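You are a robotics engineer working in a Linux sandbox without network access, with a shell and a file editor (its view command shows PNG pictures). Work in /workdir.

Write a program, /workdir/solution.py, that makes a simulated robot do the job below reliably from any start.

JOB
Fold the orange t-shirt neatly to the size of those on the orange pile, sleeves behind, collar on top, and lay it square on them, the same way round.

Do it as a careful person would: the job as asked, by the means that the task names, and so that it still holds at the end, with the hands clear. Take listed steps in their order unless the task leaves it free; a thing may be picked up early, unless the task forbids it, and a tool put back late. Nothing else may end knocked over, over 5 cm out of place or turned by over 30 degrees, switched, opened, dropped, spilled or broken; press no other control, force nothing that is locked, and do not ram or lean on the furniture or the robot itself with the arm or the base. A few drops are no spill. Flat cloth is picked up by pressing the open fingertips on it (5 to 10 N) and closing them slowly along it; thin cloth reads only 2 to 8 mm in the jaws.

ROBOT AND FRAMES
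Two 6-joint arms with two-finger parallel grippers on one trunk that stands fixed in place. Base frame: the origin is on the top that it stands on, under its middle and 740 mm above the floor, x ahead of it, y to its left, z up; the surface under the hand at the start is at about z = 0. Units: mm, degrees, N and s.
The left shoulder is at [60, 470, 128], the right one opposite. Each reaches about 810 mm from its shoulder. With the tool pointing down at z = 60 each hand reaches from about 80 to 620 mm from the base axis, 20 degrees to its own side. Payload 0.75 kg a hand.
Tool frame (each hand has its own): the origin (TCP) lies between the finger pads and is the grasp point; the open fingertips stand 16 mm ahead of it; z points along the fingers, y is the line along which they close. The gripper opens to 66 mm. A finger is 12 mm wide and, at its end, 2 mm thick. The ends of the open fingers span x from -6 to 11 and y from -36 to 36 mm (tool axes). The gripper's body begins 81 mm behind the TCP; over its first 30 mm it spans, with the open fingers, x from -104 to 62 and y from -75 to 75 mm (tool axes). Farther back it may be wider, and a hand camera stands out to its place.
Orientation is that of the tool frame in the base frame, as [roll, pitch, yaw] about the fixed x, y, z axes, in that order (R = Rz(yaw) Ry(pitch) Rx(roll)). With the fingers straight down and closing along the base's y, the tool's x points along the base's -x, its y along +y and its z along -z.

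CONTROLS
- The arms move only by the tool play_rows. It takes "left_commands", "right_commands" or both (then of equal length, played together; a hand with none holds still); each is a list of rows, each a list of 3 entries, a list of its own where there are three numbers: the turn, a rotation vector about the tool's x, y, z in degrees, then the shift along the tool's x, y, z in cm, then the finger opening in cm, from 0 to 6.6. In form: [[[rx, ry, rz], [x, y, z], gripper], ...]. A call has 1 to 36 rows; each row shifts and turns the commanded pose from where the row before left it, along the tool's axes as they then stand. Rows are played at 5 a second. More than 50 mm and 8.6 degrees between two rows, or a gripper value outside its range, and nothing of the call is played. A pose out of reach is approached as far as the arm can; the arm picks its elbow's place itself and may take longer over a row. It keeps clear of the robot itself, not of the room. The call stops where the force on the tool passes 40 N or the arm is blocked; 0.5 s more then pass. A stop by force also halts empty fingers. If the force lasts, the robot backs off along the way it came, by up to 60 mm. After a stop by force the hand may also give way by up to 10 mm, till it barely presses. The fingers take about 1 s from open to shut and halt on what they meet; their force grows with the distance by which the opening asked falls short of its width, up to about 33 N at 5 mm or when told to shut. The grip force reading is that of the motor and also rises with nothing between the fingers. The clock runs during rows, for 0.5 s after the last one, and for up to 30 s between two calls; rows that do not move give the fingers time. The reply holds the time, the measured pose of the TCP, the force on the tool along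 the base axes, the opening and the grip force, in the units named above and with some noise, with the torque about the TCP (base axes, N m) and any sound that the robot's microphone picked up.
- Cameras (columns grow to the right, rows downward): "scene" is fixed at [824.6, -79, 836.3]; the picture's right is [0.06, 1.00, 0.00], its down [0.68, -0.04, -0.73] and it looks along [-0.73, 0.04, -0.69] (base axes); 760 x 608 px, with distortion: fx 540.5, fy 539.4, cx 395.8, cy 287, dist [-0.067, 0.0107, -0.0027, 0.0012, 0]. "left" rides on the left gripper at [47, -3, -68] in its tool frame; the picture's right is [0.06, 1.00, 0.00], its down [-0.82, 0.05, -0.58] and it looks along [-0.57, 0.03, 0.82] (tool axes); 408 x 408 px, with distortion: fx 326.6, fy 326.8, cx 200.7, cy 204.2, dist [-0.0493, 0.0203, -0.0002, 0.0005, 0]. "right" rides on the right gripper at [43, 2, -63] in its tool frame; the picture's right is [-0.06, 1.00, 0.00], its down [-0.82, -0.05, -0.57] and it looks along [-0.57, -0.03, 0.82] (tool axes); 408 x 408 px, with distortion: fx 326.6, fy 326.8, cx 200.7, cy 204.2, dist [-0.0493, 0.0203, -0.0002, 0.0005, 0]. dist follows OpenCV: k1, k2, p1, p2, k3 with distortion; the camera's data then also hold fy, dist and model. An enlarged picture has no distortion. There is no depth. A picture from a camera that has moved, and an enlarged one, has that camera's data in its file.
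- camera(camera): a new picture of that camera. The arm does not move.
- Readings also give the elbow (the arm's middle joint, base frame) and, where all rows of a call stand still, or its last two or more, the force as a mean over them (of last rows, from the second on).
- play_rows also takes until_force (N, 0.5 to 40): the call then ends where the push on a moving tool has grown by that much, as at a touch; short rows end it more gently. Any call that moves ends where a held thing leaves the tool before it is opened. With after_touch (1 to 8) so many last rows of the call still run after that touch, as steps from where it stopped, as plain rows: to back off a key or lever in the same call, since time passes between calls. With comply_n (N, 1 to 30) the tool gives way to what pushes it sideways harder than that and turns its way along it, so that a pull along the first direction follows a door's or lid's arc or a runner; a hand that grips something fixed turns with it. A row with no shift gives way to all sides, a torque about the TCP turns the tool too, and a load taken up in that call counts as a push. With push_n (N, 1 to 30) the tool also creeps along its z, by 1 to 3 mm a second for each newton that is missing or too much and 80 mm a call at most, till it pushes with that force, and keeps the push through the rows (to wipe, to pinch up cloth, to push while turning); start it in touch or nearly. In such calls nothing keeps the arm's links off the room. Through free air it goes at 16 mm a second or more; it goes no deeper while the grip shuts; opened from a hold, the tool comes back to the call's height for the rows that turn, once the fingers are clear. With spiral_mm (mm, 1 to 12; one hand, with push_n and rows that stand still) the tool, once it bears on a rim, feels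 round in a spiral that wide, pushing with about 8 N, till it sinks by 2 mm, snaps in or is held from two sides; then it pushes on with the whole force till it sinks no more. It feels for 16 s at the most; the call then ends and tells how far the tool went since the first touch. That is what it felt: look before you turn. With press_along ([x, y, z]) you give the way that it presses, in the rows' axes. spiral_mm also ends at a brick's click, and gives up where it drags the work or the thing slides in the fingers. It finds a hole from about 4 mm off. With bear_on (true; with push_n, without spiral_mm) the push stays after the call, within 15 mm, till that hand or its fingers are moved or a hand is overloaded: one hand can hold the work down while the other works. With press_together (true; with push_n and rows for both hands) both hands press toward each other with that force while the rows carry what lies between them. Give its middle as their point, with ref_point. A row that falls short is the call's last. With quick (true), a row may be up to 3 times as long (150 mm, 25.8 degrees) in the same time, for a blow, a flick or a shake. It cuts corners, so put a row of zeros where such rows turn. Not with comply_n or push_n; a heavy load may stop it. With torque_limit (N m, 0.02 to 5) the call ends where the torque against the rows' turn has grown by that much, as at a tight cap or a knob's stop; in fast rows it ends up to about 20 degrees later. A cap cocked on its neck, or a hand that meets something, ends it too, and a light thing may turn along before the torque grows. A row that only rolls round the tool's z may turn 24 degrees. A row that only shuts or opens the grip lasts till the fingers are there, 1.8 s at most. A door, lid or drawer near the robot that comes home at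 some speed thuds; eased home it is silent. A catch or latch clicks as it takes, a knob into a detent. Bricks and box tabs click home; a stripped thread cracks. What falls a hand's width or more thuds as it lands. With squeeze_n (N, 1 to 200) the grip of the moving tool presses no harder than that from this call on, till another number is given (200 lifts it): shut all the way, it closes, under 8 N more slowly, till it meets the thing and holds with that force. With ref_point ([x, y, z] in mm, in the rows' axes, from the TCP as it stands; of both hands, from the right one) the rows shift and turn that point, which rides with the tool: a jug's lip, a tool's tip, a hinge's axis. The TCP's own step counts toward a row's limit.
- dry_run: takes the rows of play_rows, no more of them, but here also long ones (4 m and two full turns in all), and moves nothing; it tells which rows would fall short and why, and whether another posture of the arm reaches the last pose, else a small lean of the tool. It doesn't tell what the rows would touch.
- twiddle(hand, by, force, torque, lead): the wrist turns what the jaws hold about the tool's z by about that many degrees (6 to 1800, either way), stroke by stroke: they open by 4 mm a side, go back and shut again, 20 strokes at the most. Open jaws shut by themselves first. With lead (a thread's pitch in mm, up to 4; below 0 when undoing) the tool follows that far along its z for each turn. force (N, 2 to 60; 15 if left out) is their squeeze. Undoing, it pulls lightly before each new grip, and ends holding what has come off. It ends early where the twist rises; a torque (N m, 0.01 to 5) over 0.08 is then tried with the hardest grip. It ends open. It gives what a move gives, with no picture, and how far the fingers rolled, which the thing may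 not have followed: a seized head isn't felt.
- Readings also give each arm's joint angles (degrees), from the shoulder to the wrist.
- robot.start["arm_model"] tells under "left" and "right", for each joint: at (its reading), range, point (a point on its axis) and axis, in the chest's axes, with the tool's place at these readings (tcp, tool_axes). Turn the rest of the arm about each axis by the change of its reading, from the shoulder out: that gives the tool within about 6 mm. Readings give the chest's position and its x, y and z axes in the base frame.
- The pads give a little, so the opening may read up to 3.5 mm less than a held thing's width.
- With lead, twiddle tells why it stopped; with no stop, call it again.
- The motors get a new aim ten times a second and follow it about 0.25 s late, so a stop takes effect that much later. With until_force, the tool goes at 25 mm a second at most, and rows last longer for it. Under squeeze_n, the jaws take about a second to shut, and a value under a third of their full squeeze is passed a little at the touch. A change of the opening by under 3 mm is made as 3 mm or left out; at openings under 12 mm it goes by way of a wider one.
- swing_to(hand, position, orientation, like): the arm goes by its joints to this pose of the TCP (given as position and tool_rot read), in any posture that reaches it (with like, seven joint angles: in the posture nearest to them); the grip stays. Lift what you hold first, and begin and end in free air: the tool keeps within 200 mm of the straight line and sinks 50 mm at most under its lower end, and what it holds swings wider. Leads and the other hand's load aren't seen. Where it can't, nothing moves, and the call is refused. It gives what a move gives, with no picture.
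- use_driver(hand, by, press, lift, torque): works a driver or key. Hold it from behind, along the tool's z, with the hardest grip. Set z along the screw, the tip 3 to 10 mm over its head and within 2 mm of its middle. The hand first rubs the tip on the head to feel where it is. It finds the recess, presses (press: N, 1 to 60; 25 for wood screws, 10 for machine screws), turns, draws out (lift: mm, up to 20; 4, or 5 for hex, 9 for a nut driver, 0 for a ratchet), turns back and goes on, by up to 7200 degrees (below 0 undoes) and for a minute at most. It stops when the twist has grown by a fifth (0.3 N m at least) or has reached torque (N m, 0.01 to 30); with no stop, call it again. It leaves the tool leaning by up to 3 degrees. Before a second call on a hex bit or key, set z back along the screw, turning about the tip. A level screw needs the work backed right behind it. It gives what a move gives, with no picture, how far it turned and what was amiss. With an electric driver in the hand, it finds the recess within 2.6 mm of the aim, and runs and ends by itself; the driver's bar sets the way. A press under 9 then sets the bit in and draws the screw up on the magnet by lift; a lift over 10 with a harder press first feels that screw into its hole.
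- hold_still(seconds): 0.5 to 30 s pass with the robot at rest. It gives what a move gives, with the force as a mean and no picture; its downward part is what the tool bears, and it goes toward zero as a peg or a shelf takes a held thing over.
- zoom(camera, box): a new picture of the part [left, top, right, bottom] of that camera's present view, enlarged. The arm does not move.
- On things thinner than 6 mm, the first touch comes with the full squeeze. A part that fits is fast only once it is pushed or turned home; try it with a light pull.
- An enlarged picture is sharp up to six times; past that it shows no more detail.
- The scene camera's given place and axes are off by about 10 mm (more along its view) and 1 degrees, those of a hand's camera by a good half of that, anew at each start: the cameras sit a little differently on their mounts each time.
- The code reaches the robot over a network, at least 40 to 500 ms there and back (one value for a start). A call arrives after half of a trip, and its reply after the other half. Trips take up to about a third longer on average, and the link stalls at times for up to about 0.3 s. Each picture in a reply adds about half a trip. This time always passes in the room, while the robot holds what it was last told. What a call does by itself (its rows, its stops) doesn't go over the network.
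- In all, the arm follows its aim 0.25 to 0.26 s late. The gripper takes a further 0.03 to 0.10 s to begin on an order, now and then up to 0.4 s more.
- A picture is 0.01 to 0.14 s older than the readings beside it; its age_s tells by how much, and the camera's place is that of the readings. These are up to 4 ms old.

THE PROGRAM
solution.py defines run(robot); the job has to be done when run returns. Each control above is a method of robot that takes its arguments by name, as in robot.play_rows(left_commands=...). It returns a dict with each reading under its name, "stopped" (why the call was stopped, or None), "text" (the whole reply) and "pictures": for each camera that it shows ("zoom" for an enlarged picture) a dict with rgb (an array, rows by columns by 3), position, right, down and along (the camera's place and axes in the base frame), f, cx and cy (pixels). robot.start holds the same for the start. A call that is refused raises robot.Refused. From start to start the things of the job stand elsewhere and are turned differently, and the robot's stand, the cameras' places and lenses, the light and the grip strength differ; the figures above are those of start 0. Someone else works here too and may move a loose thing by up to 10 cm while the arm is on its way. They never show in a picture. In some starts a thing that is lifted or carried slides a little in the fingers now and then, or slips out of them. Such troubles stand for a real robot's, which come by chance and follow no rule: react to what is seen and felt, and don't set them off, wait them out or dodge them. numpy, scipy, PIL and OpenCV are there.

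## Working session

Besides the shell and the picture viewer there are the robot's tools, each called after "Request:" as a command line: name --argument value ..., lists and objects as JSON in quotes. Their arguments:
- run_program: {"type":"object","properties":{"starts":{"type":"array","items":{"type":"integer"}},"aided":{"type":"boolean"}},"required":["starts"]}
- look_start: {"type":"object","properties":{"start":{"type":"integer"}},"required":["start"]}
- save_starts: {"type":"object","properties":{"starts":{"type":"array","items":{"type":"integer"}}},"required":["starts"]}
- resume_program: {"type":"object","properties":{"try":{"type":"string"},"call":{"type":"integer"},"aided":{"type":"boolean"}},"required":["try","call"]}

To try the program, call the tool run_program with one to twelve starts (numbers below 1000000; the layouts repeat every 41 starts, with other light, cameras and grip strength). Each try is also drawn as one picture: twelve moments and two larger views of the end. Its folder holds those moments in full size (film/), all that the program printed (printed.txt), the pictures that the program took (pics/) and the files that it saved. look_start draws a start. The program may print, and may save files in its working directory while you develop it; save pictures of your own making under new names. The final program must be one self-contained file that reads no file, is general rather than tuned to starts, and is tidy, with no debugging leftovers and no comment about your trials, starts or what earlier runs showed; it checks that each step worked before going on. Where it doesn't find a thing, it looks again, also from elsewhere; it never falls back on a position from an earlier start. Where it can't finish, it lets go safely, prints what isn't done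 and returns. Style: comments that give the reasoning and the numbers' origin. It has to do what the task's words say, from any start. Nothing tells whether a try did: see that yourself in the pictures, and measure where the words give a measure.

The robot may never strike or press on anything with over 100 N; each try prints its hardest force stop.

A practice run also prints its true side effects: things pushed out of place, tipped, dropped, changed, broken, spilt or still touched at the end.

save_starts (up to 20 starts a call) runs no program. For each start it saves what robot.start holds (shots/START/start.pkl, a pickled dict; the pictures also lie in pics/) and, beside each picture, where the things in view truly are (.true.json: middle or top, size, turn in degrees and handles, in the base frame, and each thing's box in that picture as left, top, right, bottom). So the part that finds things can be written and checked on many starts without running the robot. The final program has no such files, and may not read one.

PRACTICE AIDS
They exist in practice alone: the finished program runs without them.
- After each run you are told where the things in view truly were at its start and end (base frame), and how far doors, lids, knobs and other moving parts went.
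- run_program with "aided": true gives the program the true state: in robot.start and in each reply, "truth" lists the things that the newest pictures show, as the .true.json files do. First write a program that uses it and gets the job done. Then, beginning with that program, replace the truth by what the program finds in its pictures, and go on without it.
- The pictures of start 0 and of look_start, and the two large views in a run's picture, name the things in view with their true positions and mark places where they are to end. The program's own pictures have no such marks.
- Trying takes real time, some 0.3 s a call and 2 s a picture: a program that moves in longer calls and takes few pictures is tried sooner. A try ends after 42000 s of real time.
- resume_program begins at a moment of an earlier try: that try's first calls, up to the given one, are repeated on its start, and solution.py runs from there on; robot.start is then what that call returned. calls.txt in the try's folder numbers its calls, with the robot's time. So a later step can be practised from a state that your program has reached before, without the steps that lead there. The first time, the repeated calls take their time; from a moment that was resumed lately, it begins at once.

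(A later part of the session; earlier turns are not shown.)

View /workdir/runs/048_start228/film/07_163s.png

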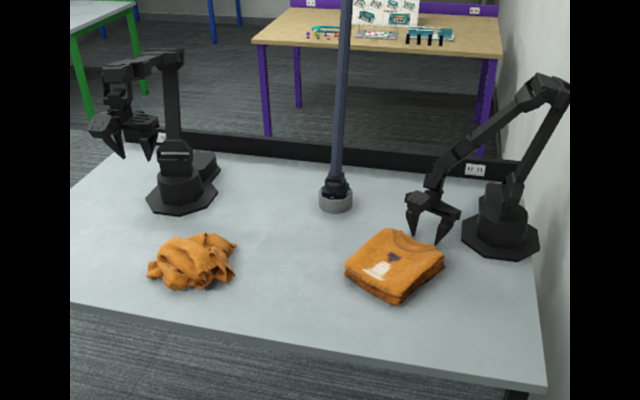

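```bash
cd /workdir/dev; for f in r.py fake.py t7.py t39.py t40.py t41.py t42.py t43.py ed.py; do echo "--- $f"; cat $f; done; ls ../runs | cut -c1-3 | sort | uniq -c | tail -12; nproc
```

```text
--- r.py


import os


def restore(robot, path, start, z=None):
    """Debug only: a Job from a stored look."""
    D = pickle.load(open(path, 'rb')); S = pickle.load(open('/workdir/shots/%d/start.pkl' % (start if os.path.exists('/workdir/shots/%d' % start) else start % 41), 'rb'))
    class Fake: pass
    fake = Fake(); fake.start = S
    job = Job(fake)
    job.arms.robot = job.eyes.robot = robot
    job.arms.reply = robot.start
    job.arms.commanded = D['commanded']
    job.arms.opening = {h: 66.0 for h in HANDS}
    job.eyes.errors = D['errors']; job.arms.offset = {h: D['errors'][h][:6] for h in HANDS}
    stack = lambda d: Stack(**{k: d[k] for k in ('centre', 'up', 'width', 'length', 'top')})
    job.far_edge = D["edge"]; job.set_pile(stack(D['pile'])); job.tag = 'restored'
    if D.get('home'): job.home = stack(D['home'])
    if 'free' in D: FREE_Y[:] = D['free']
    def mk(d):
        v = View.__new__(View); v.__dict__.update(d); return v
    job.table = TableMap([mk(d) for d in D['views']], z or D.get('z', CLOTH_Z), pile=job.pile)
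    job.mask = pieces(job.table.orange & ~polygon_mask(job.pile.corners(14)))[0]
    return job
--- fake.py
# offline robot: follows commands exactly, returns stored pictures
import sys,os
os.chdir('/tmp'); exec(open('/workdir/solution.py').read())
S=pickle.load(open('/workdir/shots/11/start.pkl','rb'))
class R:
    start=dict(S); Refused=KeyError
    def __init__(s,cmd):
        s.pose={h:[np.array(cmd[h][0]),np.array(cmd[h][1])] for h in HANDS}; s.t=0; s.start=s.reply()
    def reply(s):
        r=dict(stopped=None,clock=s.t)
        for h in HANDS:
            r[h+'_position']=s.pose[h][0]; r[h+'_tool_rot']=Rotation.from_matrix(s.pose[h][1]).as_euler('xyz',degrees=True); r[h+'_width']=5; r[h+'_force']=[0,0,0]; r[h+'_finger_force']=0
        return r
    def play_rows(s,left_commands=None,right_commands=None,**k):
        for h,rows in (('left',left_commands),('right',right_commands)):
            for t,d,g in rows or []:
                assert np.linalg.norm(t)<=8.6 and np.linalg.norm(d)<=5, (t,d)
                s.pose[h][0]=s.pose[h][0]+s.pose[h][1]@np.array(d)*10; s.pose[h][1]=s.pose[h][1]@Rotation.from_rotvec(t,degrees=True).as_matrix()
        s.t+=0.2*len(left_commands or right_commands)+0.5
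        return s.reply()
    def camera(s,camera): return dict(pictures=S['pictures'])
--- t7.py
exec(open('/workdir/dev/fake.py').read())
f0='/workdir/runs/031_start2/look08.pkl'
D=pickle.load(open(f0,'rb'))
job=restore(R(D['commanded']),f0,2); job.pile.top=42.
fs=iter(['031_start2/look09','031_start2/look10','031_start2/look11','031_start2/look11'])
def look(expected,z=CLOTH_Z):
    D=pickle.load(open('/workdir/runs/%s.pkl'%next(fs),'rb'))
    def mk(d):
        v = View.__new__(View); v.__dict__.update(d); return v
    job.table=TableMap([mk(d) for d in D['views']],z,pile=job.pile); job.mask=pieces(job.table.orange&~polygon_mask(job.pile.corners(14)))[0]
job.look=look; job.see_stack=lambda e,s=None:(e,job.table,polygon_mask(e.corners())); print_area=lambda t,m:2000.
pl=fold_place(job.room); lie=tracked(fit_lie(job.mask,[[*pl.origin,0]],job.far_edge),job.mask,(1,-1),job.far_edge); print(lie.unfolded(np.zeros(2)),lie.angle,flaws(lie,job.mask,job.far_edge))
job.fold(lie); print(job.put_on_pile(job.folded_shirt(1.),1.)); print(job.return_pile())
--- t39.py
exec(open('/workdir/dev/fake.py').read())
f0='/workdir/runs/042_start104/look34.pkl'
D=pickle.load(open(f0,'rb'))
class R2(R):
    n=0
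    def play_rows(s,left_commands=None,right_commands=None):
        rows=left_commands or right_commands
        if len(rows)>30 and left_commands and right_commands and s.n<2:
            s.n+=1
            r=R.play_rows(s,left_commands[:12],right_commands[:12]); r['right hand out of reach, approached as far as the arm can']='row 12 (row 12: the arm is stretched; short by %s mm and 1.0 degrees)'%('5.0' if s.n==1 else '25.0'); return r
        return R.play_rows(s,left_commands,right_commands)
job=restore(R2(D['commanded']),f0,104)
carry=job.lay_by_hem([np.array([97.4,-105.2]),np.array([369.9,-73.1])],1) ; c2=job.lay_by_hem([np.array([97.4,-105.2]),np.array([369.9,-73.1])],-1)
carry=carry if carry and carry.kind=='hem' else c2
print(job.attempt(pinch_and_carry,carry))
# draw in
for n,org,ang,nxt in ((14,[110.3,-.7],0.,(15,15,15,15)),(27,[104.3,-6.6],5.2,(28,))):
    f0='/workdir/runs/042_start104/look%d.pkl'%n; D=pickle.load(open(f0,'rb')); job=restore(R(D['commanded']),f0,104)
    fs=iter(nxt)
    def look(e,z=CLOTH_Z):
        j=restore(R(D['commanded']),'/workdir/runs/042_start104/look%d.pkl'%next(fs),104); job.table,job.mask=j.table,j.mask
    job.look=look
    lie=Lie(*(np.array(org)+PATTERN_MIDDLE[0]*toward(ang)),ang)
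    try:
        l=job.draw_in(along_strip(lie,job.mask)); print(l.unfolded(np.zeros(2)),l.angle,shoulder_edges(along_strip(l,job.mask),job.mask))
    except Misfolded: print('misfolded')
--- t40.py
# ways out after the transfer, for all logged transfers
exec(open('/workdir/dev/big.py').read().split("if __name__=='__main__':\n    # big")[0])
import re as _re
for d in sorted(glob.glob('/workdir/runs/04[25]_start*')):
    L=open(d+'/log.txt').read()
    ns=[int(n) for n in _re.findall(r'LOOK (\d+) again',L)]
    for n in ns:
        D=pickle.load(open(d+'/look%02d.pkl'%n,'rb')); FREE_Y[:]=D['free']
        D,p,T=load_look(d+'/look%02d.pkl'%n,FOLDED_Z)
        m=closed(pieces(T.orange&~polygon_mask(p.corners(14)))[0]); st=printed_stack(T,m); st.top=FOLDED_TOP
        c=plan_transfer(st,m,p)
        if not c: print(d[-12:],'none'); continue
        here=c.postures(-1); out=[]
        for h,w in c.ways.items():
            o=np.r_[55*toward(w[-1,3]+90),16]
            qs=[swung(h,here[h],o),shifted(h,here[h],o)]; print("   turn",h,np.degrees(Rotation.from_matrix(forward(h,qs[0])[3].T@forward(h,here[h])[3]).as_rotvec()).round(1),distance(fingertip(h,qs[0]),fingertip(h,qs[1])).round(2))
            out.append((h[0],here[h].round(),qs[0].round(),[bool(allowed(h,q,10)) for q in qs],[round(arm_gap({**here,h:q})) for q in qs]))
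        print(d[-12:],p.pose.round(),round(arm_gap(here)),*out)
--- t41.py
# the print on the folded shirt, and on the laid one
exec(open('/workdir/dev/big.py').read().split("if __name__=='__main__':\n    # big")[0])
import re as _re
for d in sorted(glob.glob('/workdir/runs/04[0-9]_start*')):
    if not os.path.exists(d+'/log.txt'): continue
    L=open(d+'/log.txt').read()
    ns=[int(n) for n in _re.findall(r'LOOK (\d+) again',L)]
    last=len(glob.glob(d+'/look*.pkl'))
    for n in ns:
        D,p,T=load_look(d+'/look%02d.pkl'%n,FOLDED_Z)
        m=closed(pieces(T.orange&~polygon_mask(p.corners(14)))[0]); st=printed_stack(T,m)
        a=[area(k) for k in print_marks(T,m)]; txt='%s table %s print %s |'%(d[-12:],np.round(a),st.local(print_place(T,m)[0]).round())
        for k in sorted({n+1,last}):
            if k>last: continue
            D=pickle.load(open(d+'/look%02d.pkl'%k,'rb'))
            if D['tag']!='pile': continue
            T=TableMap([mkview(v) for v in D['views']],D['z'])
            m=closed(min(pieces(T.orange,neck=35),key=lambda m:distance(middle_of(m),D['centre'])))
            b=[area(k) for k in print_marks(T,m)]; pp=print_place(T,m)
            laid=Stack.around(m,pp[1] if pp else p.up,78)
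            txt+=' ratio %s print %s turn %s sq %.2f st %.0f |'%(np.array2string(np.array(b)/a,precision=2),pp and laid.local(pp[0]).round(),pp and round(wrap(heading(pp[1])-heading(laid.up))),squareness(m),sticking_out(laid,m))
        print(txt,_re.findall(r'LAID flaw ([\d.]+)',L))
--- t42.py
exec(open('/workdir/dev/big.py').read().split("if __name__=='__main__':\n    # big")[0])
import json
class F: start=pickle.load(open('/workdir/shots/22/start.pkl','rb'))
arms=Arms(F); o=Outlooks('left',arms,F.start['pictures']['left'])
t=fingertip('left',o.joints); i=np.argsort(distance(t,[250.6,204.7,195.1]))[:4]
for k in i: print(t[k],o.joints[k],forward('left',o.joints[k])[0])
el=forward('left',o.joints)[0]; print(len(el),np.percentile(el[:,1],[50,80,90,95,99,100]),np.percentile(el[:,0],[0,1,5,10]))
# elbow places in all stored views
ys=[]
for f in glob.glob('/workdir/runs/045_start*/look*.pkl')[::3]:
    D=pickle.load(open(f,'rb'))
    for v in D['views']:
        for h in HANDS: ys.append(SIDE[h]*forward(h,v['readings'][h])[0][1])
print(np.percentile(ys,[50,90,99,100]))
--- t43.py
# neckline of folded shirts on the table
exec(open('/workdir/dev/big.py').read().split("if __name__=='__main__':\n    # big")[0])
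import re as _re, json
def report(name,T,m0):
    m=closed(m0); st=printed_stack(T,m)
    if st is None: return print(name,'none')
    pm=print_place(T,m)[0]
    n=[st.local(pm)[0]+edge_at(k,pm,st.up) for k in (m0,m)]
    print(name,'%.0f x %.0f'%(st.width,st.length),'neck from fold',np.round(np.array(n)+st.length/2),'notch',np.round(st.length/2-np.array(n)),'sq %.2f st %.0f'%(squareness(m),sticking_out(st,m)))
for d in sorted(glob.glob('/workdir/runs/04[0-5]_start*')+glob.glob('/workdir/runs/03[89]_start*')):
    if not os.path.exists(d+'/log.txt'): continue
    for n in [int(n) for n in _re.findall(r'LOOK (\d+) again',open(d+'/log.txt').read())]:
        D,p,T=load_look(d+'/look%02d.pkl'%n,FOLDED_Z)
        report(d[-12:]+':%d'%n,T,pieces(T.orange&~polygon_mask(p.corners(14)))[0])
for k in ('292_right','325_right','299_left'):
    f='/workdir/runs/046_start234/pics/'+k; d=json.load(open(f+'.json')); d['rgb']=cv2.imread(f+'.png')[...,::-1].copy()
    v=View(d,'x',{}); v.unhidden=lambda:np.ones((408,408),np.uint8)
    T=TableMap([v],FOLDED_Z if k[:3]!='299' else 32.); report('234 '+k,T,min(pieces(T.orange),key=lambda m:distance(middle_of(m),[200,0])))
--- ed.py
def sub(f,a,b,n=1):
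    s=open(f).read(); assert s.count(a)>=1,(f,a); open(f,'w').write(s.replace(a,b) if n==0 else s.replace(a,b,n))
def span(f,a,b,new):
    s=open(f).read(); i=s.index(a); j=s.index(b,i) if b else len(s); open(f,'w').write(s[:i]+new+s[j:])
      1 036
      1 037
     12 038
     12 039
      1 041
     12 042
      1 043
      1 044
     12 045
     12 046
      4 047
     12 048
2
```

```bash
cd /workdir/dev; cat g.py f.py w.py
```

```text
# ---------------------------------------------------------------------------
# Spreading the shirt
# ---------------------------------------------------------------------------

HANG_Z = 535.0   # the shirt's longest line, from a hem corner to the far sleeve, hangs free
LAY_Z = 12.0
# Where on the pattern the corners are pinched. For the last lay the jaws take only the hem's very
# edge, since a deeper bite leaves a ridge along it.
HEM_GRIP, HEM_OPENING = np.array([8.0, 140.0]), 36.0
CORNER_GRIP, CUFF_GRIP = np.array([17.0, 140.0]), np.array([322.0, 225.0])
PRINT = np.array([[268.0, 0.0], [325.0, 0.0]])  # the print's light and dark part
HEM_DROP, CUFF_DROP, ENDS_DROP = 420.0, 345.0, 290.0  # how far the shirt hangs below each pair of grips
CHANGE_OF_HANDS = 60.0  # what an extra lay costs, in the measure of the other costs
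CROWDED = 3.0           # the strain of a lay with room and one change of hands stays below this


def nearest_alike(yaw, wanted):
    """The jaws are alike both ways round: yaw or its opposite, whichever is nearer to wanted."""
    return wanted + wrap(2 * (yaw - wanted)) / 2


def tip_near(mask, point, size=40.0):
    """Where to pinch the cloth's tip at point, and the heading in which the tip points."""
    cells = GRID[mask].astype(float)
    grip = cells[distance(cells, point) < size].mean(0)
    return grip, heading(grip - cells[distance(cells, point) < 2 * size].mean(0))


def corner_near(mask, point, outward):
    """The mask's point near this one that stands out most in the given direction."""
    points = outline(mask)
    away = distance(points, point)
    points = points[away < away.min() + 45]
    return points[np.argmax(points @ outward)]


def farthest_pair(mask):
    points = outline(mask)[::3]
    spans = distance(points[:, None], points)
    return points[list(np.unravel_index(spans.argmax(), spans.shape))]


def plan_line(room, grip, yaw, surface=0.0):
    """One hand hangs the shirt up by grip and lays it down in a line, so that its lowest corner trails."""
    places, angles, directions = placings()
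    line = placed(np.array([[x, y] for x in np.linspace(-260, 290, 10) for y in (-70, 0, 70)]), places, directions)
    tails, ends = places - 260 * directions, places + 260 * directions
    shared = 2 * room.crowding(line) + 0.02 * distance(tails, grip) + 0.5 * np.maximum(np.abs(ends[:, 1]) - 430, 0)
    traits = np.c_[places / 50, 3 * directions]
    options = []
    for hand in HANDS:
        turned = yaw + np.array([0.0, 30, -30, 60, -60, 90])
        strains = pinch_strain(hand, np.tile(grip, (6, 1)), turned) + np.abs(turned - yaw) / 100
        if np.isinf(strains.min()):
            continue
        # The run-up may come in at an angle, where the arm would not reach straight behind the line.
        bends = np.array([0.0, -35, 35, -70, 70])
        run_ups = tails - 150 * directions_of(angles + bends[:, None])
        reaches = distance(run_ups, SHOULDER[hand][:2])
        run_up_costs = (0.05 * np.abs(bends)[:, None] + 0.3 * np.maximum(reaches - 620, 0) + 1000 * (reaches > 670)
                        + 0.2 * np.maximum(70 - map_value(room.to_things, run_ups), 0)
                        + 0.6 * np.maximum(150 - distance(run_ups, 0), 0))
        starts = run_ups[run_up_costs.argmin(0), np.arange(len(angles))]
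        costs = (shared + run_up_costs.min(0) + 0.3 * stretch(hand, ends)
                 + 0.3 * stretch(other(hand), tails + 70 * directions))

        def build(n):
            # Up high the arm reaches farthest with the hand in line with it.
            first, top, last = (heading(point - SHOULDER[hand][:2]) for point in (grip, starts[n], ends[n]))
            first, last = nearest_alike(turned[strains.argmin()], first), nearest_alike(angles[n], last)
            carry = Carry({hand: smooth([
                [*grip, surface, first], [*grip, surface + 110, first], [*(grip + starts[n]) / 2, 400, top],
                [*starts[n], HANG_Z, top], [*tails[n], HANG_Z - 40, top],
                [*(tails[n] + 130 * directions[n]), HANG_Z - 120, top],
                [*(ends[n] - 30 * directions[n]), 45, last], [*ends[n], LAY_Z, last]], 120)},
                skews=(0,), boxes=[(room.pile, slice(3 if surface else 0, None))])
            carry.footprint = line[n]
            return carry
        options.append(first_possible(costs, build, traits))
    return easiest(options)


class Lays:
    """Ways in which both hands lift the shirt by two grips, stretch it and lay it down, trailing."""

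    def __init__(self, room, grips, span, drop, sides=(1, -1), opening=44.0):
        """The cloth hangs down by drop. The hands lead toward the given sides of the line
        from the first grip to the second (1: its left)."""
        self.room, self.grips, self.span, self.drop, self.sides, self.opening = room, grips, span, drop, sides, opening

    def best(self, costs, ends, angles, run=None):
        """The best of the lays that end at ends, leading along angles, after a run of that length."""
        directions = directions_of(angles)
        starts = ends - (run or self.drop + 50) * directions
        # The hanging cloth must not sweep over the pole.
        ahead, aside = -(starts * directions).sum(1), np.abs((starts * directions_of(angles + 90)).sum(1))
        costs = costs + 0.8 * np.maximum(np.minimum.reduce([ahead + 90, 170 - aside, distance(starts, ends) - ahead]), 0)
        options = []
        for first_hand in HANDS:
            # Lines are headings from the right hand to the left one; past 115 degrees off y the arms would cross.
            line_now = 90 + wrap(heading(SIDE[first_hand] * (self.grips[0] - self.grips[1])) - 90)
            within = all(min(pinch_strain(hand, np.tile(grip, (3, 1)), line_now + np.array([0, 25, -25]))) < np.inf
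                         and self.room.can_pinch(grip) for hand, grip in zip((first_hand, other(first_hand)), self.grips))
            for side in self.sides if within and abs(line_now - 90) < 115 else ():
                lines = 90 + wrap(angles + 90 * side * SIDE[first_hand] - 90)
                halves = self.span / 2 * directions_of(lines)
                stretches = np.array([stretch(hand, at + SIDE[hand] * halves, easy)
                                      for hand in HANDS for at, easy in ((starts, 620), (ends, 570))])
                effort = 0.03 * np.abs(lines - line_now) + 0.05 * np.abs(lines - 90) + 0.3 * stretches.sum(0)
                carry = first_possible(np.where((np.abs(lines - 90) < 110) & (stretches < 130).all(0),
                                                costs + effort, np.inf),
                                       lambda n: self._carry(line_now, lines[n], starts[n], ends[n]),
                                       np.c_[ends / 50, 3 * directions])
                if carry:
                    carry.side = side
                    carry.released = [carry.ways[hand][-1, :2] for hand in (first_hand, other(first_hand))]
                    options.append(carry)
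        return easiest(options)

    def _carry(self, line_now, line, start, end):
        middle, apart_now, high = np.mean(self.grips, 0), distance(*self.grips), self.drop + 10
        direction = unit(end - start)
        # A shallow touch-down makes the cloth trail instead of piling up.
        poses = smooth([[*middle, 0, line_now, apart_now], [*middle, 90, line_now, apart_now],
                        [*(middle + start) / 2, 0.75 * high, (line_now + line) / 2, self.span],
                        [*start, high, line, self.span], [*(start + 0.28 * (end - start)), high - 70, line, self.span],
                        [*(end - 30 * direction), 40, line, self.span], [*end, LAY_Z, line, self.span]], 80)
        offsets = lifted(poses[:, 4:] / 2 * directions_of(poses[:, 3]), 0.0)
        carry = Carry({hand: np.c_[poses[:, :3] + SIDE[hand] * offsets, poses[:, 3]] for hand in HANDS}, self.opening,
                      boxes=[(self.room.pile,)])
        carry.direction = direction
        carry.footprint = placed(np.array([[x, y * max(200, self.span / 2)] for x in (20, 20 - self.drop)
                                           for y in (-1, 1)]), end, direction)
        return carry

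    def anywhere(self, hem_turn=None):
        """Wherever there is room. For a lay by the cuffs, hem_turn (0 back up, 180 front up)
        has it go so that the hem can best be taken next."""
        places, angles, directions = placings()
        shape = np.array([[x, y] for x in np.linspace(-0.5, 0.5, 7) * self.drop for y in np.linspace(-245, 245, 7)])
        costs = 2 * self.room.crowding(placed(shape, places, directions))
        ends = places + (self.drop / 2 - 20) * directions
        if hem_turn is not None:
            near = costs < costs.min() + 70
            costs[~near] = np.inf
            hems = ends[near] - (CUFF_GRIP - HEM_GRIP)[0] * directions[near]
            costs[near] += (np.minimum(hem_access(hems, angles[near] + hem_turn), CHANGE_OF_HANDS)
                            + hem_turn / 180 * CHANGE_OF_HANDS)
        return self.best(costs, ends, angles)

    def onto(self, lie):
        """The lay by the hem's corners that leaves the shirt lying so."""
        held = np.array([[HEM_GRIP[0] + self.opening / 2, 0.0]])
        return self.best(np.zeros(1), lie.unfolded(held), np.array([lie.angle + 180]))

    def crosswise(self):
        """A short lay that leaves the hem about along x, so that the hands can change corners."""
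        ends, angles, directions = placings(20.0, 10.0)
        shape = np.array([[x, y] for x in (20, -80, -180, -280) for y in np.linspace(-160, 160, 5)])
        across = (np.abs(directions[:, 0]) < 0.3) & (np.abs(ends[:, 1]) < 250)
        ends, angles, directions = ends[across], angles[across], directions[across]
        costs = 2 * self.room.crowding(placed(shape, ends, directions)) + hem_access(ends, angles + 180)
        return self.best(costs, ends, angles, run=260.0)


def hem_access(middles, angles):
    """How awkward it is to take the hem of shirts that lie back up, collar toward angles, with the
    left hand at the left corner, as the last lay needs it; inf where that cannot be done."""
    costs = np.where(np.abs(wrap(angles)) < 106, 0.05 * np.abs(wrap(angles)), np.inf)
    for hand in HANDS:
        good = np.isfinite(costs)
        corners = middles[good] + SIDE[hand] * (HEM_GRIP[1] + 8) * directions_of(angles[good] + 90)
        costs[good] += 20 * np.min([pinch_strain(hand, corners, angles[good] + 90 + skew) + abs(skew) / 100
                                    for skew in (0, 25, -25)], 0)
    return costs


def facing(lie, marks, back_up):
    """1 if the part of the shirt before the fold has its front up, else -1.
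    marks: where the print's two parts are seen, if they are. back_up: it was laid so."""
    beyond = lie.beyond(lie.unfolded(PRINT))
    for mark, spot, past in zip(marks, lie.on_table(PRINT), beyond):
        if mark is not None and distance(mark, spot) < 70 and abs(past) > 20:
            return -np.sign(past)
    if back_up:
        return -1
    return np.sign(beyond[np.argmax(np.abs(beyond))]) * (1 if all(mark is None for mark in marks) else -1)


def corner_grip(lie, mask, corner, grip):
    """Where to pinch a corner of the pattern: grip, moved as far as the mask shows the corner to be off;
    and how far that is."""
    at, inside, pinched = lie.on_table(np.array([corner, corner + 20 * unit(PATTERN_MIDDLE - corner), grip]))
    seen = corner_near(mask, at, unit(at - inside))
    return seen + pinched - at, distance(seen, at)


def flaws(lie, mask, far_edge):
    """By how many mm the shirt's outline departs from the flat pattern's. A tucked sleeve does
    not count, and a pleat at the hem counts little, since both end up inside."""
    edge = [[x, y] for x in np.linspace(40, 230, 6) for y in (-HEM[1], HEM[1])] + [[22, y] for y in (-120, -60, 0, 60, 120)]
    edge += [mirrored(point, side) for point in (NECK_SIDE, NECK, (NECK_SIDE + SHOULDER_SEAM) / 2) for side in (1, -1)]
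    edge = lie.unfolded(np.array(edge))
    return max(map_value(signed_distance(mask), edge[edge[:, 0] < far_edge]).max(),
               lie.outline_distance(outline(mask)).max() - 15)


# ---------------------------------------------------------------------------
# Folding
# ---------------------------------------------------------------------------

SLEEVE_X = 318.0  # where along the pattern the sleeves are pinched
HEM_BITE = 24.0   # and how far from the hem the sides are; farther in, the corner flops back
# The side folds taper toward the hem. That gives the flaps there enough cloth to stay down,
# and makes up for the width that the cross fold squeezes out of them.
HEM_TAPER = 3.0
SIDE_INSET = 4.0   # the side folds lie this far inside the pile's half width, since the strip bulges at the shoulders
STICKS_OUT = 32.0  # a smaller flap does not stay down when it is turned over
SIDE_LOOP, CROSS_LOOP = 33.0, 14.0  # cloth that the round of a fold and the pinched ridge take up
SHOULDER_X, SHOULDER_Y = 422.0, 73.0  # the shoulder's edge, where the cross fold usually grips it
# A sleeve that is not pinched with its shoulder swings open. Its flap begins some 25 mm below the
# shoulder's edge at 20 mm from the strip's side, and ever lower farther in.
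FROM_SIDE, CROSS_BITE, CROSS_OPENING = 20.0, 46.0, 52.0
SHOULDER_SLOPE = (NECK_SIDE[0] - SHOULDER_SEAM[0]) / (SHOULDER_SEAM[1] - NECK_SIDE[1])
COLLAR_EXTRA = 20.0                 # the collar's tips stand out beyond the shoulders
FOLD_X = 310.0                      # any nearer, and the hands could not lay the collar down beside the pole
# The arcs of the folds: part of the way, height as a part of the flap's length, part of the last tilt.
# A side goes over high, so that it hangs and does not shove the shirt.
SIDE_ARC = ((0, 0.3, 0), (0.2, 0.7, 0), (0.5, 0.87, 0.3), (0.8, 0.62, 0.7), (1.04, 0.2, 1), (1, 0, 1))
# The collar's half is let down hanging straight. If it leaned over, the sleeves would swing open under it.
CROSS_ARC = ((0.25, 0.52, 0), (0.5, 0.95, 0.2), (0.65, 0.7, 0.3), (0.8, 0.42, 0.5),
             (0.93, 0.17, 1), (1.02, 0.08, 1), (1, 0, 1))
# Drawing the strip in: by how much it comes, reckoned for a hanging chain, if its hem's grips go to this x and z.
DRAW_IN = np.array([[30, 68, 30], [50, 60, 70], [88, 46, 120], [122, 34, 160]], float)
DRAW_BITE, DRAW_OPENING = 34.0, 42.0  # deep enough to hold the side flaps too
DRAW_Y = (61.0, 69.0)  # the fingertips then stand this far to each side of the pole


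def fold_place(room):
    """Where both hands reach all of the flat shirt: straight ahead, hem near, the collar on the table."""
    return Lie(np.clip(room.far_edge - NECK_SIDE[0] - 6, 85, 122) + PATTERN_MIDDLE[0], 0.0, 0.0)


def edge_at(mask, start, direction):
    """How far from start the mask ends along direction."""
    steps = np.arange(0.0, 320)
    return steps[map_value(mask, start + steps[:, None] * direction) > 0.5].max(initial=0)


def side_edges(lie, mask, side, stations):
    """How far the shirt reaches to one side of its middle line at these x of the pattern."""
    return np.array([edge_at(mask, lie.unfolded(np.array([x, 0.0])), side * left_of(lie.up)) for x in stations])


def tracked(lie, mask, open_sides, far_edge):
    """The pattern's place from the parts of the outline that no fold has changed."""
    points = outline(mask)
    collar_shows = lie.unfolded(NECK)[0] < far_edge
    numbers = before = np.r_[lie.origin, lie.angle]
    for tolerance in (12, 5, 3):
        x, y = Lie(*numbers).on_pattern(points).T
        use = (x > 370) & (np.abs(y) < 72) & collar_shows
        for side in open_sides:
            use |= (x > 45) & (x < 225) & (side * y > 0)
        if use.sum() < 30:
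            break

        def misfit(n):
            # Where the collar or the sides are missing, the hem is taken to have stayed in what they would tell.
            hem_moved = Lie(*before).on_pattern(Lie(*n).unfolded(np.zeros(2)))
            return np.r_[Lie(*n).outline_distance(points[use]),
                         np.repeat(hem_moved, [20 * (not collar_shows), 20 * (not open_sides)])]
        numbers = least_squares(misfit, numbers, loss='cauchy', f_scale=tolerance, x_scale=(1, 1, 0.3)).x
    return Lie(*numbers)


def along_strip(lie, mask):
    """The Lie moved onto the middle line of the strip that the side folds have left."""
    stations = np.arange(40.0, 400, 20)
    left, right = (side_edges(lie, mask, side, stations) for side in (1, -1))
    whole = left + right > 135
    if whole.sum() < 5:
        return lie
    slope, offset = np.polyfit(stations[whole] - PATTERN_MIDDLE[0], (left - right)[whole] / 2, 1)
    return Lie(*(lie.origin + offset * left_of(lie.up)), lie.angle + np.degrees(np.arctan(slope)))


def shoulder_edges(lie, mask):
    """The points of the pattern at which the strip ends, on the lines of the cross fold's two grips."""
    edges = []
    for side in (1, -1):
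        chest, *shoulder = side_edges(lie, mask, side, [300, 360, 375, 390])
        y = np.clip(np.median(shoulder) - FROM_SIDE, 58, 92)
        x = 200 + edge_at(mask, lie.unfolded(np.array([200.0, side * min(y, SHOULDER_Y)])), lie.up)
        # Where the strip flares toward the shoulder, the sleeve's flap begins lower.
        edges.append([x - SHOULDER_SLOPE * max(y - SHOULDER_Y, 0) - np.clip(max(shoulder) - chest - 10, 0, 12), side * y])
    return np.array(edges)


def fold_way(edge, goal, inward, bite, opening, arc, land, last_tilt):
    """The way that turns the cloth's edge over from edge to goal. The inner finger bites this far
    in from the edge and the outer one stands on the table, so little cloth is gathered.
    The fingers end at the height land, pointing back at the fold, as the cloth runs."""
    start, end = edge + bite * inward, goal - bite * inward
    free = distance(start, end) / 2 + 5
    rows = [[*(start - opening / 2 * inward), 0, 0]]
    rows += [[*(start + part * (end - start)), land + height * free, swing * last_tilt] for part, height, swing in arc]
    return np.array([[x, y, z, heading(inward) - 90, 0, tilt] for x, y, z, tilt in rows])


def side_way(lie, side, x, reach, goal, last_tilt):
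    """The way for the edge at x of the pattern, from reach to goal beside the middle line."""
    edge, landing = lie.unfolded(np.array([[x, side * reach], [x, side * goal]]))
    return fold_way(edge, landing, -side * left_of(lie.up), 25.0, 36.0, SIDE_ARC, 14.0, last_tilt)


def plan_side_fold(lie, side, grips, pile):
    """One or both hands turn a side over. grips: (x, reach, goal) for each, the hem's first."""
    options = []
    for tilt in (-50.0, -25.0, 0.0):
        ways = [side_way(lie, side, *grip, tilt if grip[0] > 150 else -45.0) for grip in grips]
        # The far hand comes across to the hem, which it only reaches with its jaws askew.
        options += [Carry(dict(zip(hands, ways)), 36.0, 22.0, (0, 25, -25, 45, -45), boxes=[(pile,)])
                    for hands in (HANDS, HANDS[::-1])]
        for carry in options[-2:]:
            carry.strain += (50 + tilt) / 500
    return easiest(options)


def cross_fold_x(length):
    """Where on the pattern to fold across, for the collar's half to come out this long."""
    return NECK_SIDE[0] - length - COLLAR_EXTRA - CROSS_LOOP


def tow_for(lie, length):
    """By how much the strip has to be drawn away from the robot before it is folded across."""
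    return max(FOLD_X - lie.unfolded(np.array([cross_fold_x(length), 0.0]))[0], 0) * lie.up


def side_by_side(ways, opening, pace, pile):
    """The Carry for two ways across the strip. The hands are wider than the grips are apart,
    so their fingers lean toward each other. A lean that had to change on the way would twist the cloth."""
    for way, opposite in zip(ways, ways[::-1]):
        way[:, 4] = np.sign(toward(way[0, 3]) @ (opposite - way)[0, :2])
    for give, skews, leans in ((9.0, (0,), (30, 38, 46)), (16.0, (0,), (38, 46, 54)), (30.0, (0, 20, -20), (38, 46))):
        for lean, hands in product(leans, (HANDS, HANDS[::-1])):
            carry = Carry({hand: way * [1, 1, 1, 1, lean, 1] for hand, way in zip(hands, ways)},
                          opening, pace, skews, give=give, boxes=[(pile,)])
            if carry.possible:
                return carry
    return None


def plan_draw_in(lie, mask, by, pile):
    """Both hands draw the strip this far toward the robot by its hem. The pole is in the way,
    so the hem goes up along it, and is let down again with the slack in a wave."""
    x, z = (np.interp(by, DRAW_IN[:, 0], column) for column in DRAW_IN.T[1:])
    grips = []
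    for side in (1, -1):
        y = np.clip(side_edges(lie, mask, side, [20, 35]).min() - FROM_SIDE, 42, DRAW_Y[1])
        inside = lie.unfolded(np.array([100.0, side * y]))
        grips.append(inside - (edge_at(mask, inside, -lie.up) - DRAW_BITE + DRAW_OPENING / 2) * lie.up)
    y = np.clip(distance(*grips) / 2, *DRAW_Y)
    ways = []
    for side, grip in zip((1, -1), grips):
        rows = [[*grip, 0], [*grip, 24], [x, side * y, z], [DRAW_IN[0, 1], side * y, DRAW_IN[0, 2]]]
        ways.append(np.array([[*row, lie.angle + 90, 0, 0] for row in rows]))
    return side_by_side(ways, DRAW_OPENING, 18.0, pile)


def plan_cross_fold(lie, edges, pile):
    """Both hands turn the shoulders, which end at these points of the pattern, over onto the hem."""
    fold, tow = cross_fold_x(pile.length), tow_for(lie, pile.length)
    ways = []
    for x, y in edges:
        edge, goal = lie.unfolded(np.array([[x, y],
                                            [2 * fold + CROSS_LOOP - x, np.clip(y, -SHOULDER_Y - 3, SHOULDER_Y + 3)]]))
        way = fold_way(edge + tow, goal + tow, -lie.up, CROSS_BITE, CROSS_OPENING, CROSS_ARC, 22.0, -40.0)
        way = np.vstack([way[0], way])
        # The inner finger stands on four layers, so the jaws tilt for the outer one to reach the table.
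        way[0] += [*-tow, 0, 0, 0, 5]
        # The pinch itself draws the cloth on by a third of the opening, which the tow need not.
        way[1, :3] += [*(-CROSS_OPENING / 3 * lie.up), 20]
        ways.append(way)
    return side_by_side(ways, CROSS_OPENING, 30.0, pile)


def folded_at(lie, pile):
    """Where the folded shirt will lie."""
    middle = lie.unfolded(np.array([cross_fold_x(pile.length) - pile.length / 2, 0.0])) + tow_for(lie, pile.length)
    return Stack(middle, -lie.up, pile.width, pile.length, FOLDED_TOP)


# ---------------------------------------------------------------------------
# Onto the pile
# ---------------------------------------------------------------------------
# Hung from one hand a folded shirt falls apart, and dragged it shoves the pile's top shirt off.
# So each hand slides a finger under one side, near the collar, and holds all layers there.

SCOOP_TILT, SCOOP_OPENING = -55.0, 60.0  # any flatter, and the finger rail would meet the table
SCOOP_RUN, SCOOP_DEPTH = 24.0, 36.0      # the lower finger glides from this far outside to this far under
# From the lower fingertip to the middle between both, forward and up.
SCOOP_AHEAD, SCOOP_RISE = (SCOOP_OPENING / 2 + 1) * toward(-SCOOP_TILT)
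FROM_FOLD = 135.0  # the hem's half still reaches well between the fingers
TAUT = 11.0        # each hand draws this far outward, or the shirt sags between them
# The fold's end droops, by about 80 mm. On this arc it meets the pile's edge whatever its droop, and is
# then drawn taut. Rows of how far the grips are from that edge, and how high over the pile; at the
# last height the lower finger can drop, as the jaws open, without dragging the pile.
LAY_ARC = np.array([[35, 145], [45, 112], [72, 82], [102, 60], [118, 44], [FROM_FOLD - 5, 31]])
PATS_AT = (-62.0, -24.0, 18.0)  # along the shirt, where the fold and the sleeves puff it up


def plan_transfer(stack, mask, pile):
    """The Carry that takes the folded shirt from the table onto the pile, or None."""
    spine = stack.point(np.array([FROM_FOLD - stack.length / 2, 0.0]))
    first = heading(stack.up)
    last = first + wrap(heading(pile.up) - first)
    fold_end = pile.centre - (stack.length + pile.length) / 4 * pile.up
    arc = [[*(fold_end + along * pile.up), pile.top + high, last] for along, high in LAY_ARC]
    poses = np.vstack([[*spine, 70, first], [*(spine - 20 * stack.up), 140, first],
                       smooth([[*(spine - 30 * stack.up), arc[0][2], first], arc[0]], 80), arc[1:]])
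    ways = {}
    for side in (1, -1):
        out = side * left_of(stack.up)
        reach = edge_at(mask, spine, out) - SCOOP_AHEAD
        rows = [[*(spine + (reach + step) * out), SCOOP_RISE, first] for step in (SCOOP_RUN, -SCOOP_DEPTH)]
        rows += [[*((x, y) + side * (reach - SCOOP_DEPTH + TAUT * (z > 70)) * toward(angle + 90)), z, angle]
                 for x, y, z, angle in poses]
        ways['left' if out[1] > 0 else 'right'] = np.c_[np.array(rows) + [0, 0, 0, 90 * side - 90],
                                                        np.tile([0, SCOOP_TILT], (len(rows), 1))]
    return easiest([Carry(ways, SCOOP_OPENING, 22.0, (0, 12, -12), give=20.0, boxes=[(pile, slice(5))])])


def plan_pats(pile, along):
    """Both hands' open fingers, laid low, press the shirt on the pile flat from both sides."""
    options = []
    for lean in (50.0, 38.0):
        ways = {}
        for side in (1, -1):
            inward = -side * left_of(pile.up)
            tip = pile.point(np.array([along, side * 36.0]))
            ways['left' if inward[1] < 0 else 'right'] = np.array(
                [[*tip, pile.top + high, heading(inward), lean] for high in (9, 75)])
        options.append(Carry(ways, FULLY_OPEN, 16.0, (0,), level=True, give=12.0, hover_z=70.0))
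    return next((carry for carry in options if carry.possible), None)


def transfer_costs(stack, pile, poses):
    """For many poses of the pile: below 1 where both hands can lay the shirt on it, even if a push
    should miss by a few centimetres, else inf."""
    ups = directions_of(poses[:, 2])
    # The hands need the room at the shirt's sides, so the pile has to stay behind them.
    behind = FROM_FOLD - stack.length / 2 - stack.local(placed(pile.rim(), poses[:, :2], ups))[..., 0].max(-1)
    # An arm reaches the start of the arc while its wrist is less than 600 mm from its shoulder.
    wrists = placed(np.array([[LAY_ARC[0, 0] - pile.length / 2, -230.0 * SIDE[hand]] for hand in HANDS]), poses[:, :2], ups)
    spans = distance(wrists, [SHOULDER[hand][:2] for hand in HANDS]).max(-1)
    costs = np.max([(65 - behind) / 23, (spans - 520) / 65, (42 - pile.gaps(poses, stack)) / 26,
                    np.abs(wrap(poses[:, 2] - stack.pose[2])) / 36], 0)
    return np.where(costs < 1, costs, np.inf)


def scoop(arms, carry):
    hover(arms, carry)
    felt = feel_table(arms, carry.postures(1))
    # A tilted finger jams if it presses while it slides, so it keeps 2 mm above the table.
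    steps = [[{hand: shifted(hand, path[1], part * (carry.ways[hand][1] - carry.ways[hand][0])[:3])
               for hand, path in carry.paths.items()}] for part in np.linspace(0, 1, 6)]
    shut(arms, glide(arms, steps, {hand: height + 2 for hand, height in felt.items()}, 8))
    return felt


def transfer(arms, carry):
    felt = scoop(arms, carry)
    log('  scooped', {h: (arms.tip(h), arms.width(h)) for h in HANDS})  #D
    try:
        follow(arms, carry, 3, len(carry) - 5)
        glide(arms, [[carry.postures(number) for number in numbers] for numbers in ((-5,), (-4, -3), (-2,), (-1,))],
              felt, carry.pace)
        check_grip(arms, HANDS)
    except Blocked:
        # What a hand still holds goes back to the bare table, the way it came.
        reached = 1 + np.argmin(distance(carry.ways['left'][:, :3], arms.tip('left')))
        arms.play([(carry.postures(number), None, carry.pace) for number in range(max(reached, 3), 2, -1)])
        raise
    let_go(arms, HANDS, 30.0, {hand: np.r_[55 * toward(way[-1, 3] + 90), 16] for hand, way in carry.ways.items()})


def pat(arms, pile):
    for along in PATS_AT:
        if carry := plan_pats(pile, along):
            with suppress(Blocked):
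                hover(arms, carry)
                arms.play([(carry.postures(1), None, carry.pace), (carry.postures(2), None, 30)])
```

```bash
cd /workdir/dev; grep -l "next_push\|slide_pile\|make_room" t*.py e*.py lay*.py; for f in $(grep -l "next_push\|slide_pile\|make_room" t*.py | tail -2); do echo "--- $f"; cat $f; done; head -30 big.py; cat layouts.py
```

```text
t10.py
t16.py
e22.py
e30.py
--- t10.py
# offline spreading decisions: t10.py RUN_startS:n,n ...
exec(open('/workdir/dev/looks.py').read().split("if __name__")[0])
from multiprocessing import Pool
class Stop(Exception): pass
def one(a):
    d,ns=a.split(':'); s=int(d.split('start')[1])%41
    class F: start=pickle.load(open(f'/workdir/shots/{s}/start.pkl','rb'))
    job=Job(F); ims=[]
    for n in ns.split(','):
        f=f'/workdir/runs/{d}/look{int(n):02d}.pkl'
        if not os.path.exists(f): continue
        D,p,T=load_look(f); FREE_Y[:]=[-620,620]; job.far_edge=D['edge']; job.set_pile(p)
        job.table,job.mask=T,pieces(T.orange&~polygon_mask(p.corners(14)))[0]; job.tag=''
        if os.environ.get('PARK'): job.set_pile(p.at(np.array([420.,400*np.sign(p.centre[1]),180])))
        job.make_room=lambda:0
        def co(c,z=0): raise Stop(c)
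        job.carry_out=co; t=time.time()
        im=show(T.colour); lie=job.folds.lie(job.mask)
        try: job.spread(); txt='FLAT'
        except GiveUp as e: txt='GIVEUP'
        except Stop as e:
            c=e.args[0]; txt=f'{job.tag} {c.strain*30:.0f}'
            for h,w in c.ways.items():
                cv2.polylines(im,[px(w[:,:2]).astype(np.int32)],False,(255,0,0) if h=='left' else (0,0,255),1); cv2.circle(im,ipx(w[0,:2]),5,(0,0,0),2)
        txt=f'{s}:{n} m{lie.match:.2f} '+txt+' %.0fs'%(time.time()-t)
        im=cv2.resize(im[30:420,130:590],None,fx=.58,fy=.58,interpolation=cv2.INTER_AREA); cv2.putText(im,txt,(3,12),0,.45,(255,0,255),1); ims.append(im)
    return ims
save('/tmp/a.png',tile(sum(Pool(2).map(one,sys.argv[1:],1),[]),6))
--- t16.py
# offline pile logistics on all layouts, with push errors
import os,json
os.environ['MODS']='k.py v.py c.py y.py p.py s.py a.py g.py f.py u.py w.py m.py'
exec(open('/workdir/dev/d.py').read())
exec(open('/workdir/dev/layouts.py').read())
from multiprocessing import Pool
FX=.39 if len(sys.argv)>7 or len(sys.argv)==1 else .75
def one(s):
    global push
    push_reach.cache_clear(); FREE_Y[:]=[-620,620]; rng=np.random.default_rng(s)
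    class F: start=pickle.load(open(f'/workdir/shots/{s}/start.pkl','rb'))
    job=Job.__new__(Job); job.arms=Arms(F); job.home=None; job.far_edge=EDGES[s]
    x,y,a=PILES[s]; job.set_pile(Stack(np.array([x,y],float),toward(a+90.),184,226,42.)); job.home=job.pile
    T=json.load(open(f'/workdir/shots/{s}/pics/000_scene.true.json'))['things']
    heap=[t for t in T if 'neck' in t][0]; job.mask=grown(hull_of(np.array(heap['corners'])[:,:2]),12); heapmask=job.mask
    im=np.full(GRID.shape[:2]+(3,),255,np.uint8); im[TO_ROBOT<0]=0; im[job.room.to_edge<0]=200; im[job.mask]=(255,200,150); im=show(im)
    trail=[]; col=[(0,160,0)]
    def fake_push(arms,c):
        (h,w),=c.ways.items(); cv2.polylines(im,[np.int32(px(w[:,:2]))],False,col[0],3); trail.append(h[0])
    push=fake_push
    def measure(e):
        d=distance(e.centre,job.pile.centre)
        job.set_pile(e.at(e.pose+rng.normal(size=3)*np.array([1,1,.3])*(3+d*.05)*(d>0)))
        cv2.polylines(im,[np.int32(px(job.pile.corners()))],True,col[0],1)
    job.measure_pile=measure; t=time.time()
    cv2.polylines(im,[np.int32(px(job.pile.corners()))],True,(0,0,0),3)
    job.make_room(); trail.append('|')
    job.mask=hull_of(np.array([[200,-330],[200,200],[350,200],[350,-330]])*[1,np.sign(y)]); job.make_room(); trail.append('|')
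    st=folded_at(fold_place(job.room),job.pile); st.top=36; st.length=233; job.mask=polygon_mask(st.corners())
    cv2.polylines(im,[np.int32(px(st.corners()))],True,(255,120,0),2); col[0]=(0,0,255)
    planned=lambda pile: pile.gaps(pile.pose,st)>12 and plan_transfer(st,job.mask,pile)
    ok=job.slide_pile(planned, partial(job.haul_to, st), 14); trail.append('|' if ok else 'X')
    stop=np.r_[job.pile.pose,job.pile.gaps(job.pile.pose,st)].round()
    job.mask=None; job.pile=job.pile.at(job.pile.pose); job.pile.top=78; col[0]=(255,0,0)
    try: job.return_pile()
    except GiveUp: trail.append('X')
    txt='%d %s'%(s,''.join(trail)); import resource; print(txt,stop,resource.getrusage(0).ru_maxrss//1024,'MB','%.0fs'%(time.time()-t),flush=True)
    im=cv2.resize(im[40:460,20:700],None,fx=FX,fy=FX,interpolation=cv2.INTER_AREA); cv2.putText(im,txt,(3,12),0,.45,(200,0,200),1)
    return im
save('/tmp/a.png',tile(Pool(2).map(one,[int(a) for a in sys.argv[1:]] or list(PILES),1),6 if FX<.5 else 3))
exec(open('/workdir/dev/looks.py').read().split("if __name__")[0])
def fine(f,centre=None,half=270,cell=0.7):
    D=pickle.load(open(f,'rb')); vs=[mkview(d) for d in D['views']]; z=D.get('z',CLOTH_Z)
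    if D.get('tag')=='pile':
        centre=D['centre']; z=min(z,70.)
        for t in D['truth'] or []:
            if 'folded' in t['name']: centre=np.array(t['centre'][:2])
    if D.get('tag') in ('cross','pat'): z=26.
    if centre is None:
        _,p,T=load_look(f); o=outline(pieces(T.orange&~polygon_mask(p.corners(14)))[0]); centre=(o.min(0)+o.max(0))/2
    P=lifted(plane_grid((-half,half),(-half,half),cell)+centre,z); acc=0; W=1e-9
    for v in vs:
        r=distance(P,v.position); w=((v.sample(v.unhidden().astype(np.float32),P)>0.99)*((v.position[2]-z)/r)**8*(400/r)**2)**3
        acc=acc+w[...,None]*v.sample(v.rgb,P); W=W+w
    im=show(acc/W[...,None])
    q=lambda p:tuple(int(a) for a in (im.shape[0]-1-(np.array(p[:2])-centre+half)/cell)[::-1])
    for t in D['truth'] or []:
        if 'own_corners' in t:
            for k,c in enumerate(t['own_corners']): cv2.circle(im,q(c),3,(255,0,0) if k<2 else (0,0,255),-1)
            cv2.circle(im,q(t['neck']),3,(0,160,0),-1)
        if 'folded' in t['name']:
            cv2.polylines(im,[np.int32([q(c) for c in Stack(np.array(t['centre'][:2]),toward(t['yaw']+90.),189,229,0).corners()])],True,(0,255,255) if t['centre'][2]>20 else (0,120,120),1)
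    if D.get('tag')!='pile':
        for g in D.get('marks',[]): cv2.drawMarker(im,q(g),(0,0,0),cv2.MARKER_CROSS,8)
    for k in range(-7,8): cv2.line(im,q(centre+(20*k,half)),q(centre+(20*k,half-6-6*(k%5==0))),(0,0,0)); cv2.line(im,q(centre+(half,20*k))+np.array([0,16]),q(centre+(half-6-6*(k%5==0),20*k))+np.array([0,16]),(0,0,0))
    cv2.putText(im,f.split('runs/')[1][:-4].replace('_start',' ').replace('/look',':')+' '+str(D.get('tag')),(3,14),0,.5,(255,0,0),1)
    return im
if __name__=='__main__':
    # big.py cell half cols RUN_startS:look ...
    cell,half,cols=float(sys.argv[1]),float(sys.argv[2]),int(sys.argv[3]); ims=[]
PILES={0:(106,-209,-59),1:(314,391,84),2:(310,346,61),3:(304,364,63),4:(396,338,90),5:(225,249,93),6:(161,-274,-107),7:(172,-184,-78),8:(309,410,102),9:(421,399,97),11:(316,475,63),12:(191,-237,-120),13:(408,428,95),14:(243,215,87),16:(375,286,85),17:(305,309,116),18:(330,406,88),19:(148,-205,-62),20:(329,546,77),21:(373,440,87),22:(264,105,78),23:(247,206,63),25:(146,-199,-92),27:(215,-248,-78),29:(415,465,92),30:(246,280,118),32:(322,357,68),33:(180,-186,-78),34:(179,-252,-110),35:(207,-169,-59),36:(422,390,94),37:(332,338,87),38:(177,-272,-119),39:(222,-189,-73)}
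EDGES={0:634,1:597,2:585,3:602,4:582,5:560,6:640,7:622,8:492,9:578,11:590,12:640,13:574,14:466,16:590,17:590,18:594,19:674,20:562,21:590,22:430,23:450,25:690,27:650,29:590,30:438,32:610,33:675,34:660,35:632,36:604,37:590,38:626,39:616}
def room_of(s):
    x,y,a=PILES[s]; FREE_Y[:]=[-620,620]
    return Room(Stack(np.array([x,y],float),toward(a+90.),186.,226.,42.),EDGES[s])
PILES.update({10:(347,398,114),15:(364,445,90),24:(33,215,119),26:(230,-66,-63),28:(291,338,118),31:(319,436,119)})
EDGES.update({10:540,15:584,24:292,26:632,28:596,31:542,14:478,16:540,20:542,23:538,29:594,5:540,22:440})
PILES=dict(sorted(PILES.items()))
```

```bash
cd /workdir/dev; mkdir -p old/v047a && cp k.py v.py c.py y.py p.py s.py a.py g.py f.py u.py w.py m.py old/v047a/
sed -e "s|(h,w),=c.ways.items(); cv2|(h,w),=c.ways.items(); q=np.radians(c.paths[h]); ky=(SHOULDER[h][1]+300*np.sin(q[:,0])*np.sin(q[:,1])); over=max((ky+22-FREE_Y[1]).max(),(FREE_Y[0]-ky+22).max()); trail.extend(['(%.0f)'%over]*int(over>-5)); cv2|" t16.py > t51.py
time timeout 570 python t51.py > /tmp/old_push.txt; sort -n /tmp/old_push.txt
```

```text
multiprocessing.pool.RemoteTraceback: 
"""
Traceback (most recent call last):
  File "<string>", line 289, in _play_some
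AttributeError: type object 'F' has no attribute 'play_rows'

During handling of the above exception, another exception occurred:

Traceback (most recent call last):
  File "/workdir/dev/t51.py", line 35, in one
    try: job.return_pile()
         ~~~~~~~~~~~~~~~^^
  File "<string>", line 2213, in return_pile
  File "<string>", line 2075, in see_stack
  File "<string>", line 360, in go_park
  File "<string>", line 347, in travel
  File "<string>", line 281, in play
  File "<string>", line 290, in _play_some
AttributeError: type object 'F' has no attribute 'Refused'
"""

The above exception was the direct cause of the following exception:

Traceback (most recent call last):
  File "/workdir/dev/t51.py", line 40, in <module>
    save('/tmp/a.png',tile(Pool(2).map(one,[int(a) for a in sys.argv[1:]] or list(PILES),1),6 if FX<.5 else 3))
                           ~~~~~~~~~~~^^^^^^^^^^^^^^^^^^^^^^^^^^^^^^^^^^^^^^^^^^^^^^^^^^^^^
AttributeError: type object 'F' has no attribute 'Refused'

real	3m6.224s
user	6m0.578s
sys	0m2.314s
```

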